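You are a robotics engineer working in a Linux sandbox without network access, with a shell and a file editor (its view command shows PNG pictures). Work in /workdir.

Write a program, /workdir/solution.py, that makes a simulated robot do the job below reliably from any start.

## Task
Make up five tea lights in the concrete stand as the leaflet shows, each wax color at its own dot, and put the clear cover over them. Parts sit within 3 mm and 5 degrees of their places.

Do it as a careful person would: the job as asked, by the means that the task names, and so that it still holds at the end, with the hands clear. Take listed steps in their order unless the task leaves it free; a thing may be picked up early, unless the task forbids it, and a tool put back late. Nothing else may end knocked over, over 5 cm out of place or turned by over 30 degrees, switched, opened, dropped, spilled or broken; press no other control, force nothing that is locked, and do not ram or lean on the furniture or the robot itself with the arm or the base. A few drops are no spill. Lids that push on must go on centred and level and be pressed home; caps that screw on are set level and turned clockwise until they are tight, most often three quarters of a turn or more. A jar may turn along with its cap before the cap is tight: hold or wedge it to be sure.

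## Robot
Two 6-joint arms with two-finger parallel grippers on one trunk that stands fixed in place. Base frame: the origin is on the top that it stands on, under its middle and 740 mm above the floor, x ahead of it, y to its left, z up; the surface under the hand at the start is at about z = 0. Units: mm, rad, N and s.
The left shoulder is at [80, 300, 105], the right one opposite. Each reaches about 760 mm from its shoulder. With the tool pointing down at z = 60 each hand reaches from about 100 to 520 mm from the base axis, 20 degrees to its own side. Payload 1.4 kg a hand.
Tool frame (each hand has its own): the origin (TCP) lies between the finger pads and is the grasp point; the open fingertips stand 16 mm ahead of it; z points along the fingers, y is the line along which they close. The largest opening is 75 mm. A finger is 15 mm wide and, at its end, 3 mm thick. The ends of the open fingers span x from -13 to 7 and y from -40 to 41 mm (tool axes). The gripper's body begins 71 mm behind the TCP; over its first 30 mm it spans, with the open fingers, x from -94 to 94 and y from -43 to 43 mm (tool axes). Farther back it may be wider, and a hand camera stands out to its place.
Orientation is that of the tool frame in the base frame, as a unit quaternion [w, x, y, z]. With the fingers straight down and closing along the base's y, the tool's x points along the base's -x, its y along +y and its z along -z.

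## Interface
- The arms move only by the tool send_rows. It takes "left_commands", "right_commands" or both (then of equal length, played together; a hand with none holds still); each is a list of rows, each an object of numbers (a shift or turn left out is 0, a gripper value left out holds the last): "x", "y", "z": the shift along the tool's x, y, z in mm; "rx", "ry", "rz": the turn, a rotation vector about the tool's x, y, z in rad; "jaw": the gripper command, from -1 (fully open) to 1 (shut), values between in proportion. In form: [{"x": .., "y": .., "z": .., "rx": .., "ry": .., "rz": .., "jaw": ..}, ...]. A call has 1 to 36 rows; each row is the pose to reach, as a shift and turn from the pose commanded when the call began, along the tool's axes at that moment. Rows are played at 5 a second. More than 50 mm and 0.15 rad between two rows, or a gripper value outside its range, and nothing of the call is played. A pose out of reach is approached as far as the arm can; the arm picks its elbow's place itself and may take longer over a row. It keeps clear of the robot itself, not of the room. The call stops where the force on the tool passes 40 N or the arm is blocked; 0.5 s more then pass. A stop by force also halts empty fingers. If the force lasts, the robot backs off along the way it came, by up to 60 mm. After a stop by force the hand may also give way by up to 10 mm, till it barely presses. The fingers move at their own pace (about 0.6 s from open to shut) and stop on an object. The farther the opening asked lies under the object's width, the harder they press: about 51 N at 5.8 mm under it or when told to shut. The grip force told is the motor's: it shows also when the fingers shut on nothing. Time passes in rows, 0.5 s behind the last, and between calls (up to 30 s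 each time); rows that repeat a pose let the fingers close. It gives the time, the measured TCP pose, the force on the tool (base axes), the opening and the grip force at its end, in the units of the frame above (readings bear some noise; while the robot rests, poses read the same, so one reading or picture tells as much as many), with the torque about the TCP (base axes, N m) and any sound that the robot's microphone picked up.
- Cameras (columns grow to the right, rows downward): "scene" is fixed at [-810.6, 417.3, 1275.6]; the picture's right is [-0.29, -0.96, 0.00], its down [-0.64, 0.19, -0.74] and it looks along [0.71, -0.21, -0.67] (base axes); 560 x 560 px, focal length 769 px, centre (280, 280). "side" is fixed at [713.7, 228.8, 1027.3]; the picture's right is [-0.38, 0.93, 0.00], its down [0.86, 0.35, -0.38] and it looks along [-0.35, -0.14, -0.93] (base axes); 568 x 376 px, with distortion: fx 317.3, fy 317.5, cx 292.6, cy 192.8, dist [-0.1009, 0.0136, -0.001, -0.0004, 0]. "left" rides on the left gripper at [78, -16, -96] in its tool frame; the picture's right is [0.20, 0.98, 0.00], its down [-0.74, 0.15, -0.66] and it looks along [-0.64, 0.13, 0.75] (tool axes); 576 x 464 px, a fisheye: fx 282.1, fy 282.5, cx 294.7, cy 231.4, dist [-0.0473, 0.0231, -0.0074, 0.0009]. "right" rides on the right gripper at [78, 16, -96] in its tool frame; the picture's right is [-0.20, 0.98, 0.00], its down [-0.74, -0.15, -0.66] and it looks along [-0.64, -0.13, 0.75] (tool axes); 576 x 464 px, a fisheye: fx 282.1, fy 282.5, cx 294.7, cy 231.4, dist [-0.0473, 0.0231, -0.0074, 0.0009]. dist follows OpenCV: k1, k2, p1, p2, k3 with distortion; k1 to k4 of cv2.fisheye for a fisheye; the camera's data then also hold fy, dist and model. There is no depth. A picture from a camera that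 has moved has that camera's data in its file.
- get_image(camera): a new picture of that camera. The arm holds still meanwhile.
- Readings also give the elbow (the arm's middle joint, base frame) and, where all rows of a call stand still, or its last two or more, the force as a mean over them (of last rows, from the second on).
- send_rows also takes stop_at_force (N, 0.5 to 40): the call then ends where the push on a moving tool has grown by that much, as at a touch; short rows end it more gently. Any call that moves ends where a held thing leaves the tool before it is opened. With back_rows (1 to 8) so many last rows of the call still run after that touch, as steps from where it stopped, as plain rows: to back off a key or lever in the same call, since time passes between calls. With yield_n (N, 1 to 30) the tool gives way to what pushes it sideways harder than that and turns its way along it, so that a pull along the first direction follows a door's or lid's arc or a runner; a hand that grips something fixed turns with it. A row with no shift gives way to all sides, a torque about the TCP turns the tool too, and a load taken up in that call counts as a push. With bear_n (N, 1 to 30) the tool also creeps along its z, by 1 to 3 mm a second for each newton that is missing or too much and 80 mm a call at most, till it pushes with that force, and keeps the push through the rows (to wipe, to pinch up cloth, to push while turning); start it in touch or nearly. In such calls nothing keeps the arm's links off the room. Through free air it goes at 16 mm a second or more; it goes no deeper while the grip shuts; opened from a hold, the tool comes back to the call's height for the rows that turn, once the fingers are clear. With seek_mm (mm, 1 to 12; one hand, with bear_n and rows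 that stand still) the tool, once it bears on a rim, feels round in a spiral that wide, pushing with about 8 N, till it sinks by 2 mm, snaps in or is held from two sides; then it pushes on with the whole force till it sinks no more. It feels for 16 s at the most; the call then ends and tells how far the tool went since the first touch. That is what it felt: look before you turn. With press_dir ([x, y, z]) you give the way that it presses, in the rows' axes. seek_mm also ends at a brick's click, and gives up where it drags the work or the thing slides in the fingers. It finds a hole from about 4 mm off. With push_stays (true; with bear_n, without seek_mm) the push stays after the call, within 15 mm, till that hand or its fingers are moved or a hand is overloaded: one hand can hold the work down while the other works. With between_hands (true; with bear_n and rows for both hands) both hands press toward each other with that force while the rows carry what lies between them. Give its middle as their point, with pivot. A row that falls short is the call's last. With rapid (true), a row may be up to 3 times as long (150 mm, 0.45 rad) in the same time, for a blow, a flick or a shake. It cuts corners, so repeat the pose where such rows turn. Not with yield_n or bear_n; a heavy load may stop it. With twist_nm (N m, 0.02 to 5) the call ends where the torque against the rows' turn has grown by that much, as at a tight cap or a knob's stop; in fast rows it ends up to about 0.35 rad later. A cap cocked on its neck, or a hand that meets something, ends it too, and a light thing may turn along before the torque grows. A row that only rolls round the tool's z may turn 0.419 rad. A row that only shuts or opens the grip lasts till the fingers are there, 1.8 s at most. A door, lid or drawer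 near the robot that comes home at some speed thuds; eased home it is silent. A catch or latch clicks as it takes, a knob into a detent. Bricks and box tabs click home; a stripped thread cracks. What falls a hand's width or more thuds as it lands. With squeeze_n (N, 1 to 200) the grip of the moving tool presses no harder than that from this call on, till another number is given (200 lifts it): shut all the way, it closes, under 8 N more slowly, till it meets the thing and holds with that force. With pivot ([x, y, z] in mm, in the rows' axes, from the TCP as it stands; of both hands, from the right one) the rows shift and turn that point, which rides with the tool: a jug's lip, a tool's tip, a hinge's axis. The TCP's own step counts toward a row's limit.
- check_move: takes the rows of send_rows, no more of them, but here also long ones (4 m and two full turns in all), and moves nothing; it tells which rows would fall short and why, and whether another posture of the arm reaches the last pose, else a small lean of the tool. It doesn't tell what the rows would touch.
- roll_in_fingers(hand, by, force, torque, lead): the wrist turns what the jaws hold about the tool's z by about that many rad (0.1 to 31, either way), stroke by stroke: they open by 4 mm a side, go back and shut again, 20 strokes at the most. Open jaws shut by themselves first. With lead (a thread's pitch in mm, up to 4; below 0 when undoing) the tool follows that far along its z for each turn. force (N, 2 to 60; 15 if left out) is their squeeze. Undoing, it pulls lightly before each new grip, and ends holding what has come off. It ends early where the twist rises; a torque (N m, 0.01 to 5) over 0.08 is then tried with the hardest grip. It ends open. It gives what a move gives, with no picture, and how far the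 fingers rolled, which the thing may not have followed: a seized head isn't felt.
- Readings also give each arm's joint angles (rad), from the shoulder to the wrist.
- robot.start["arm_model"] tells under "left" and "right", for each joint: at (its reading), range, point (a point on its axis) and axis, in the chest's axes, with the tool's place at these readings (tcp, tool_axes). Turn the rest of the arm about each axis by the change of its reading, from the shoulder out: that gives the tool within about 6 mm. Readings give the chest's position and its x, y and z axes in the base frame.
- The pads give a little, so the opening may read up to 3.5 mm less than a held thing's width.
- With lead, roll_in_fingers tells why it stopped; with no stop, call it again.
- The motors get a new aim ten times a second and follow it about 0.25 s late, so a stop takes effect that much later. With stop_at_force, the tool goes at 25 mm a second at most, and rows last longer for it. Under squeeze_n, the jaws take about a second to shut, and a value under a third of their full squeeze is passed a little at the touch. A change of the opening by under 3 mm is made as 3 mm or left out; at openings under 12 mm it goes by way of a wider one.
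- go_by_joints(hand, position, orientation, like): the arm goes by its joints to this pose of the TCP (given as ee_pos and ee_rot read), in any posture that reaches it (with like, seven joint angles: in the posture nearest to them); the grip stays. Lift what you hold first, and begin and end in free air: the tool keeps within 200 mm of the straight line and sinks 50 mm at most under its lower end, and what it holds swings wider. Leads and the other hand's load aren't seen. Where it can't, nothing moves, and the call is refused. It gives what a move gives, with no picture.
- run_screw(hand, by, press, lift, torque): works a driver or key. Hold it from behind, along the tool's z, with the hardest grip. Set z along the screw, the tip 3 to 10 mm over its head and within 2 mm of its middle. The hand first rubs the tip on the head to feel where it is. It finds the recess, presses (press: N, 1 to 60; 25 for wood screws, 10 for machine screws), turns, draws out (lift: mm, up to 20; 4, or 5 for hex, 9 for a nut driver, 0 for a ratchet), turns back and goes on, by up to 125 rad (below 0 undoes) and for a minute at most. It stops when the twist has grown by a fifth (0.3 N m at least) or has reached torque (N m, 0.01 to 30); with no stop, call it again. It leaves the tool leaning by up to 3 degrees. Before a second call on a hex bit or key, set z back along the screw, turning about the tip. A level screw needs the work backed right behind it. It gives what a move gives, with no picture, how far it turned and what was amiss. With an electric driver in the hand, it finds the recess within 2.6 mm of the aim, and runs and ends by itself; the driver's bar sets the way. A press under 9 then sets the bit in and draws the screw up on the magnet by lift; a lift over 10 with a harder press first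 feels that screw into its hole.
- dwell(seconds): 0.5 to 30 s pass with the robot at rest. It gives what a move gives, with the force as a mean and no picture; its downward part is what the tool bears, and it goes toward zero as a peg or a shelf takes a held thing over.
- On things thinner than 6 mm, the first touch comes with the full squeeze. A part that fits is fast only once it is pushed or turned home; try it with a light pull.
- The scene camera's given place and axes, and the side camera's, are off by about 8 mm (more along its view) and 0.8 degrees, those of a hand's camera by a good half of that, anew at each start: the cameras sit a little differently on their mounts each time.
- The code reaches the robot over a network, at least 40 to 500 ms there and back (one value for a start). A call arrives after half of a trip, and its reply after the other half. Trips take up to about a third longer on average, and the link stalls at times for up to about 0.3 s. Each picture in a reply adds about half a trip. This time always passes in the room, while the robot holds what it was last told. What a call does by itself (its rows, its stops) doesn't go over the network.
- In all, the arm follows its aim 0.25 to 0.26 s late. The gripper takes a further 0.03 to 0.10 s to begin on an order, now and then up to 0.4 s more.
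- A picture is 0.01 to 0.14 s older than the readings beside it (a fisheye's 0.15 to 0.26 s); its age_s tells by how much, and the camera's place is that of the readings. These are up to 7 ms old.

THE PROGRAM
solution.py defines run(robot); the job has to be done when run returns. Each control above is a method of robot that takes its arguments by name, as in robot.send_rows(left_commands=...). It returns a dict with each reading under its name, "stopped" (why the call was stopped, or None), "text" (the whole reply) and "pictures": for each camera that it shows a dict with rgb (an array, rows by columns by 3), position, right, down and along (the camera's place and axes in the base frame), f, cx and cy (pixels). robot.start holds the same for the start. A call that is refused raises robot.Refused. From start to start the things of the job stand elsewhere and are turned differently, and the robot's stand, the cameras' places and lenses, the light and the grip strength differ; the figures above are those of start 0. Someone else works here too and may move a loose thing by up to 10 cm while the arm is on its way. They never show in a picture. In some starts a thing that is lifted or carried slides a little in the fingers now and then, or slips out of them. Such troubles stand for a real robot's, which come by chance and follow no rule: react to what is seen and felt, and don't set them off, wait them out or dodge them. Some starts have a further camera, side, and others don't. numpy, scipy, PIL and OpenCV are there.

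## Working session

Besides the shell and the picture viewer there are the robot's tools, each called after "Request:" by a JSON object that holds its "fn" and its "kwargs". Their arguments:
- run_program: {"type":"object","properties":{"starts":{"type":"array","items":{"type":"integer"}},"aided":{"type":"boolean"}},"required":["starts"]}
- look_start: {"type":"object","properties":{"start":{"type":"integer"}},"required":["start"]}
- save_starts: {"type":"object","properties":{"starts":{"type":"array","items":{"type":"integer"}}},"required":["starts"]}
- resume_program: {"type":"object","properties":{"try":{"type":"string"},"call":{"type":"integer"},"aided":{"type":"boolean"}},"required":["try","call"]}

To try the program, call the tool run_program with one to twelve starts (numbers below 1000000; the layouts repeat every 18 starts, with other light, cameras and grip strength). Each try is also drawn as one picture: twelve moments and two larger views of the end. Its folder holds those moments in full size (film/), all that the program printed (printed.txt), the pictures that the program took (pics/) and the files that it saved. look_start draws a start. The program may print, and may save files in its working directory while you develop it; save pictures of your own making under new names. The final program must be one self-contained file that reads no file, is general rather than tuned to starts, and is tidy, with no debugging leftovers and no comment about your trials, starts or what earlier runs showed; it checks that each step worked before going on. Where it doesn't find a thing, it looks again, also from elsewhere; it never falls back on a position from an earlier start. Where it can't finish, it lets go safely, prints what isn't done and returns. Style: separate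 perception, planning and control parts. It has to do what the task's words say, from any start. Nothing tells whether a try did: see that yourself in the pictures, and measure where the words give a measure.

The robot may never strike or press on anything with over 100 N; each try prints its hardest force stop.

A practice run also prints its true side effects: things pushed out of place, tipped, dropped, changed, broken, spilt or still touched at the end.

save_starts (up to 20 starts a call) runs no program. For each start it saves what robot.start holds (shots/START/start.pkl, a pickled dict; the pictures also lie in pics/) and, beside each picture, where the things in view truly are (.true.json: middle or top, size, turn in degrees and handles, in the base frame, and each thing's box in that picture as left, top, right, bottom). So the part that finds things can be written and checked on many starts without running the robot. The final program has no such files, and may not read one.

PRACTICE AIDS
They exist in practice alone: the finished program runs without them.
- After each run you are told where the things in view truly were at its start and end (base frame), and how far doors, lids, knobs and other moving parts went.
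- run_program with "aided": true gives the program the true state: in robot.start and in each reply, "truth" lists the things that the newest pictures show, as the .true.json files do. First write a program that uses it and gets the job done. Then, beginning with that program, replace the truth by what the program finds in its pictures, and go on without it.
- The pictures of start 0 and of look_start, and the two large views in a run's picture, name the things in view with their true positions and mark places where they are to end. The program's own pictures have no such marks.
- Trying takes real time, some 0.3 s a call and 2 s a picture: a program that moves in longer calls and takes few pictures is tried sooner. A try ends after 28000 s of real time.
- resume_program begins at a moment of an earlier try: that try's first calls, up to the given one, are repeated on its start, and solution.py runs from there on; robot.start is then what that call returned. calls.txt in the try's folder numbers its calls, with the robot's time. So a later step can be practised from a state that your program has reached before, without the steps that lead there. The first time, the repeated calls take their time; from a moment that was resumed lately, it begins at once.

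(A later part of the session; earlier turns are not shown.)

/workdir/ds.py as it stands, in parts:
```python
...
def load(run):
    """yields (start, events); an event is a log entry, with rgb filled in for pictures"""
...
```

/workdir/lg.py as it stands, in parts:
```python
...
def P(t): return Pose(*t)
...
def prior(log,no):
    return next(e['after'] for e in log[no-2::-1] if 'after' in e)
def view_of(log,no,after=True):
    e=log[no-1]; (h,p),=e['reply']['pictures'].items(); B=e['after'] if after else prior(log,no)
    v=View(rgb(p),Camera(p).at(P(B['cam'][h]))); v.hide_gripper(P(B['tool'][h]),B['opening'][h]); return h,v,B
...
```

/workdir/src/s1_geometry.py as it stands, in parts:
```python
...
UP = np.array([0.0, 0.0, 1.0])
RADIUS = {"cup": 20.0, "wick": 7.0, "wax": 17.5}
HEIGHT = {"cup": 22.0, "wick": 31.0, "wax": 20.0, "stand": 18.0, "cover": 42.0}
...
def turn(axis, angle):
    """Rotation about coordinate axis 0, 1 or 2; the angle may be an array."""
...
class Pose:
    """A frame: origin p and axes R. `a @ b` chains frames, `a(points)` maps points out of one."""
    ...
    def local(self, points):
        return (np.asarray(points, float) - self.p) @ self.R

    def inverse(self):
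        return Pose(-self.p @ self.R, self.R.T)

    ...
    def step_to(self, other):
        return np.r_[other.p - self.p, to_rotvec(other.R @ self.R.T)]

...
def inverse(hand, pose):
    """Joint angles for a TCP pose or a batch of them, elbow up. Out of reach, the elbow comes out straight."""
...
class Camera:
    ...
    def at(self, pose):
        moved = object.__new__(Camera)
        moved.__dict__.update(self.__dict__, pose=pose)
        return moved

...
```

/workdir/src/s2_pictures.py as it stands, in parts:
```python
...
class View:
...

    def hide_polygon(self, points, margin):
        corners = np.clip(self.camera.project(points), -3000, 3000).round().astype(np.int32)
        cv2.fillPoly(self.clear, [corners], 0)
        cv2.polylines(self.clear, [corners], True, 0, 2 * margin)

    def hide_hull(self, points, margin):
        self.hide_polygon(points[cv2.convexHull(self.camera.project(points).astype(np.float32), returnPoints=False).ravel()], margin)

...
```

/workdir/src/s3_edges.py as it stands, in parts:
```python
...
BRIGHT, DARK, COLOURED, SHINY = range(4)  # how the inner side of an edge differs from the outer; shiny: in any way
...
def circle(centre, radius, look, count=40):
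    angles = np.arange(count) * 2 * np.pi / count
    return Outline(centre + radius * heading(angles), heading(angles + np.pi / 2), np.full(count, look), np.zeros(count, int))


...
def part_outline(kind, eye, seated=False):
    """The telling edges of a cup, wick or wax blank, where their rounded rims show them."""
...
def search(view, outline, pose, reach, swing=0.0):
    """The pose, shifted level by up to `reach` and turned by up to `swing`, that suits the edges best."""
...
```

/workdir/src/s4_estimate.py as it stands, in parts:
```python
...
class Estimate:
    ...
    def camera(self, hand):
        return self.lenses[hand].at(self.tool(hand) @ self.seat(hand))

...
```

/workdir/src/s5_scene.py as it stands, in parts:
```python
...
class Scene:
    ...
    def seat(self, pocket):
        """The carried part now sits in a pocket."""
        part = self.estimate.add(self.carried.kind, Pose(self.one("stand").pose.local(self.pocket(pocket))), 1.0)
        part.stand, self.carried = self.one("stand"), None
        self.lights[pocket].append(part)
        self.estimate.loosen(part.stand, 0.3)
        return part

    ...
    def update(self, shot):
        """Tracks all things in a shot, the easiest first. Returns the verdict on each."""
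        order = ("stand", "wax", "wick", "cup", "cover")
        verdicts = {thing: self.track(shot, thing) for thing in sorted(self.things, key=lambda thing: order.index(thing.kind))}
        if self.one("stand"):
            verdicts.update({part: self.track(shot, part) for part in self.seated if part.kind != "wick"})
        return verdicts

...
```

```bash
cd /workdir && cat > src/s5_sight.py <<'E'
from s5_scene import *  # dev
# ======================================================================================
# Perception, part 6: parts in the fingers and in the stand
# ======================================================================================

PADS = Pose(R=turn(0, np.pi / 2))  # takes the tool frame to one in which the pads lie level
SLIP_FREEDOM = [4.0, 4.0, 0.4, 0.01, 0.01, 0.15]


@dataclass
class Load:
    """A part in the fingers. Its foot's pose is kept in the frame of the hand's camera."""
    kind: str
    seen: Pose

    def fit(self, view, seat, reach, swing):
        """Fits a round part that may have slid between the pads. The fit's pose is in the camera's frame."""
        view = view.through(PADS @ seat)
        pose = view.camera.pose @ self.seen
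        pose = search(view, part_outline(self.kind, pose.local(view.camera.pose.p)), pose, reach, swing)
        found = fit(view, part_outline(self.kind, pose.local(view.camera.pose.p)), pose, SLIP_FREEDOM)
        found.pose = view.camera.pose.inverse() @ found.pose
        return found

    def hide(self, view):
        """Masks the part in a view of its hand's camera."""
        if self.kind in RADIUS:
            foot = circle(0.0 * UP, RADIUS[self.kind] + 1.0, BRIGHT, 24).points
            top = foot * (0.2 if self.kind == "wick" else 1.0) + HEIGHT[self.kind] * UP
            view.hide_hull((view.camera.pose @ self.seen)(np.vstack([foot, top])), 3)
E
python3 - <<'E'
def sub(f,a,b,n=1):
    s=open(f).read(); assert s.count(a)>=1,(f,a); open(f,'w').write(s.replace(a,b) if n==0 else s.replace(a,b,n))
sub('/workdir/src/s2_pictures.py','''    def hide_polygon(self''','''    def through(self, pose):
        """The same view, with the camera's pose given in another frame."""
        view = object.__new__(View)
        view.__dict__.update(self.__dict__, layers=self.layers, camera=self.camera.at(pose))
        return view

    def hide_polygon(self''')
E
cat > tmp/ld1.py <<'E'
import sys; sys.path.insert(0,'/workdir')
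from lg import *
R={k:[] for k in RADIUS}
for run in sorted(glob.glob('/workdir/runs/013_start*')):
    s,log=load(run); ref=None
    for e in log:
        if e['name']!='get_image' or 'after' not in e: continue
        B=prior(log,e['no'])
        if not B['load'] or B['load'][0]=='cover': ref=None; continue
        h,v,B=view_of(log,e['no'],False); L=Load(B['load'][0],P(B['load'][1])); seat=P(B['tool'][h]).inverse()@v.camera.pose
        f=L.fit(v,seat,4.,.0); a,b=seat@L.seen,seat@f.pose; d=a.step_to(b); d[3:]=np.degrees(d[3:])
        if ref is None: ref=d
        R[L.kind].append((int(run.split('start')[1]),e['no'],f.support,f.seen,*d[[0,1,2,4]],*(d-ref)[[0,2,4]]))
        e['reply']['pictures'][h].pop('rgb')
for k,A in R.items():
    A=np.array(A); print(k,len(A)); print(np.percentile(A[:,2:],[0,5,25,50,75,95,100],axis=0))
    print(A[(np.abs(A[:,[4,6]]).max(1)>2.5)|(A[:,2]<.55)][:12])
E
python3 tmp/ld1.py
```

```text
cup 97
[[ 0.21  0.6  -5.05 -0.28 -3.17 -3.56 -5.21 -2.89 -3.74]
 [ 0.32  0.6  -1.68 -0.16 -2.15 -1.32 -1.96 -1.23 -1.78]
 [ 0.75  0.62  0.4  -0.03 -1.22  0.48 -0.53 -0.03 -0.4 ]
 [ 0.81  0.65  1.09  0.04 -0.56  1.02  0.    0.07  0.  ]
 [ 0.88  0.65  1.68  0.09  0.25  1.95  0.19  0.62  0.17]
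 [ 0.96  0.7   3.06  0.16  1.36  3.48  1.7   1.72  1.68]
 [ 1.    0.7   3.63  0.28  4.65  4.85  3.5   4.52  3.4 ]]
[[ 16.   127.     0.81   0.65  -2.6   -0.23   2.44  -1.96  -2.76   2.29  -2.48]
 [ 16.   133.     0.71   0.6   -3.16  -0.28   0.6   -0.89  -3.32   0.45  -1.41]
 [ 16.   135.     0.67   0.6   -5.05  -0.08   1.32   0.22  -5.21   1.17  -0.3 ]
 [ 16.   137.     0.3    0.68   1.8    0.15  -2.74   1.95   1.63  -2.89   1.43]
 [ 16.   155.     0.85   0.65  -4.76  -0.26   4.65  -3.39  -4.89   4.52  -3.57]
 [ 16.   157.     0.32   0.7    3.63   0.28  -1.54  -1.16   3.5   -1.66  -1.34]
 [ 16.   159.     0.25   0.7    3.06  -0.03  -0.13   0.58   2.93  -0.26   0.41]
 [ 16.   161.     0.32   0.7   -0.04  -0.09   1.74  -3.09  -0.17   1.61  -3.26]
 [ 16.   163.     0.21   0.7    0.08  -0.17   1.24  -3.56  -0.05   1.11  -3.74]
 [ 16.   165.     0.24   0.62  -0.4   -0.13   1.34  -3.39  -0.53   1.21  -3.56]
 [  3.    61.     0.54   0.65   0.99   0.13  -0.9    0.25  -0.01   0.13  -0.11]
 [  3.    63.     0.71   0.6   -2.69   0.03   2.38   0.64  -3.69   3.4    0.28]]
wick 98
[[  0.14   0.77  -1.46  -0.42  -6.53 -10.12  -1.26  -7.07 -11.17]
 [  0.3    0.77  -0.84  -0.2   -3.01  -6.72  -0.13  -3.59  -8.05]
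 [  0.56   0.86  -0.43  -0.09  -0.72  -3.02   0.    -1.42  -3.43]
 [  0.67   0.86  -0.     0.01   0.34  -0.61   0.54  -0.3   -0.17]
 [  0.79   0.95   1.1    0.08   1.14   1.54   1.63   0.     1.02]
 [  1.     1.     3.74   0.17   5.1    5.35   4.1    4.15   4.74]
 [  1.     1.     4.84   0.46   6.24  11.7    5.46   5.69  10.76]]
[[ 13.   147.     0.27   1.     3.85  -0.14   3.86   5.37   4.21   3.33   4.65]
 [ 13.   149.     0.76   0.95   3.72  -0.08  -6.53  -1.26   4.08  -7.07  -1.98]
 [ 13.   166.     0.41   1.     1.91  -0.08   5.61   1.5    2.58   4.49   0.05]
 [ 13.   170.     0.27   1.     4.3   -0.08   5.08   1.12   4.97   3.95  -0.32]
 [ 13.   185.     0.32   1.     2.58  -0.1    6.24  11.7    2.88   5.69  10.76]
 [ 13.   187.     0.79   0.86   1.22  -0.12  -3.    -3.58   1.52  -3.55  -4.53]
 [ 13.   189.     0.89   0.86   1.97  -0.21  -4.58  -9.27   2.27  -5.13 -10.21]
 [ 13.   206.     0.55   1.     2.06  -0.17   4.85  -1.1    2.51   4.14  -1.42]
 [ 13.   210.     0.29   0.95   0.92  -0.19   0.66  -5.63   1.38  -0.05  -5.95]
 [ 13.   212.     0.48   0.95   1.2   -0.07  -0.03  -5.     1.65  -0.74  -5.32]
 [ 13.   214.     0.33   0.95   1.08  -0.17   0.96  -2.92   1.53   0.25  -3.24]
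 [ 13.   216.     0.33   0.95   1.11  -0.2    0.37  -3.18   1.57  -0.34  -3.5 ]]
wax 82
[[ 0.4   0.79 -6.64 -0.46 -0.84 -2.09 -7.04 -1.52 -5.2 ]
 [ 0.63  0.79 -4.91 -0.13 -0.49 -0.58 -5.47 -1.   -3.17]
 [ 0.91  0.81 -0.2  -0.03 -0.    1.07 -0.48  0.   -0.78]
 [ 1.    0.81  0.25  0.03  0.29  1.43 -0.16  0.1  -0.03]
 [ 1.    0.81  0.41  0.09  0.82  1.66  0.    0.66  0.02]
 [ 1.    0.85  0.74  0.6   5.42  4.3   0.3   5.03  1.96]
 [ 1.    0.85  1.44  0.9   7.53  5.89  0.68  6.59  4.2 ]]
[[ 13.   246.     0.65   0.83  -5.47   0.71   5.44  -2.09  -5.48   5.04  -3.15]
 [ 13.   286.     0.45   0.81  -0.45   0.21   1.33   0.99  -0.78   0.79  -0.52]
 [ 13.   305.     0.69   0.81  -4.46   0.54   4.55  -1.13  -4.84   4.41  -2.73]
 [ 16.   327.     0.63   0.83  -2.63  -0.22   3.11   0.39  -3.11   3.2   -1.11]
 [ 16.   348.     0.68   0.85  -3.74  -0.46   4.15   0.93  -4.39   4.37  -0.8 ]
 [ 16.   367.     0.4    0.81   0.3   -0.28   0.32   2.02   0.3   -0.21   0.64]
 [  2.   180.     0.79   0.81  -4.92   0.47   4.98  -1.4   -5.63   4.92  -3.95]
 [  2.   199.     0.63   0.83  -6.64   0.47   7.53   1.21  -7.04   6.59  -2.31]
 [  3.   193.     0.65   0.83  -4.83   0.74   5.01  -0.61  -5.33   3.8   -5.2 ]
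 [  3.   214.     0.63   0.83  -5.42   0.9    6.16   5.3   -5.89   6.18   3.84]
 [  3.   233.     0.65   0.83  -4.85   0.76   5.64   2.13  -5.     5.14   0.79]
 [  5.   177.     0.62   0.81  -2.97   0.6    3.48   1.97  -3.45   3.57   0.6 ]]
```

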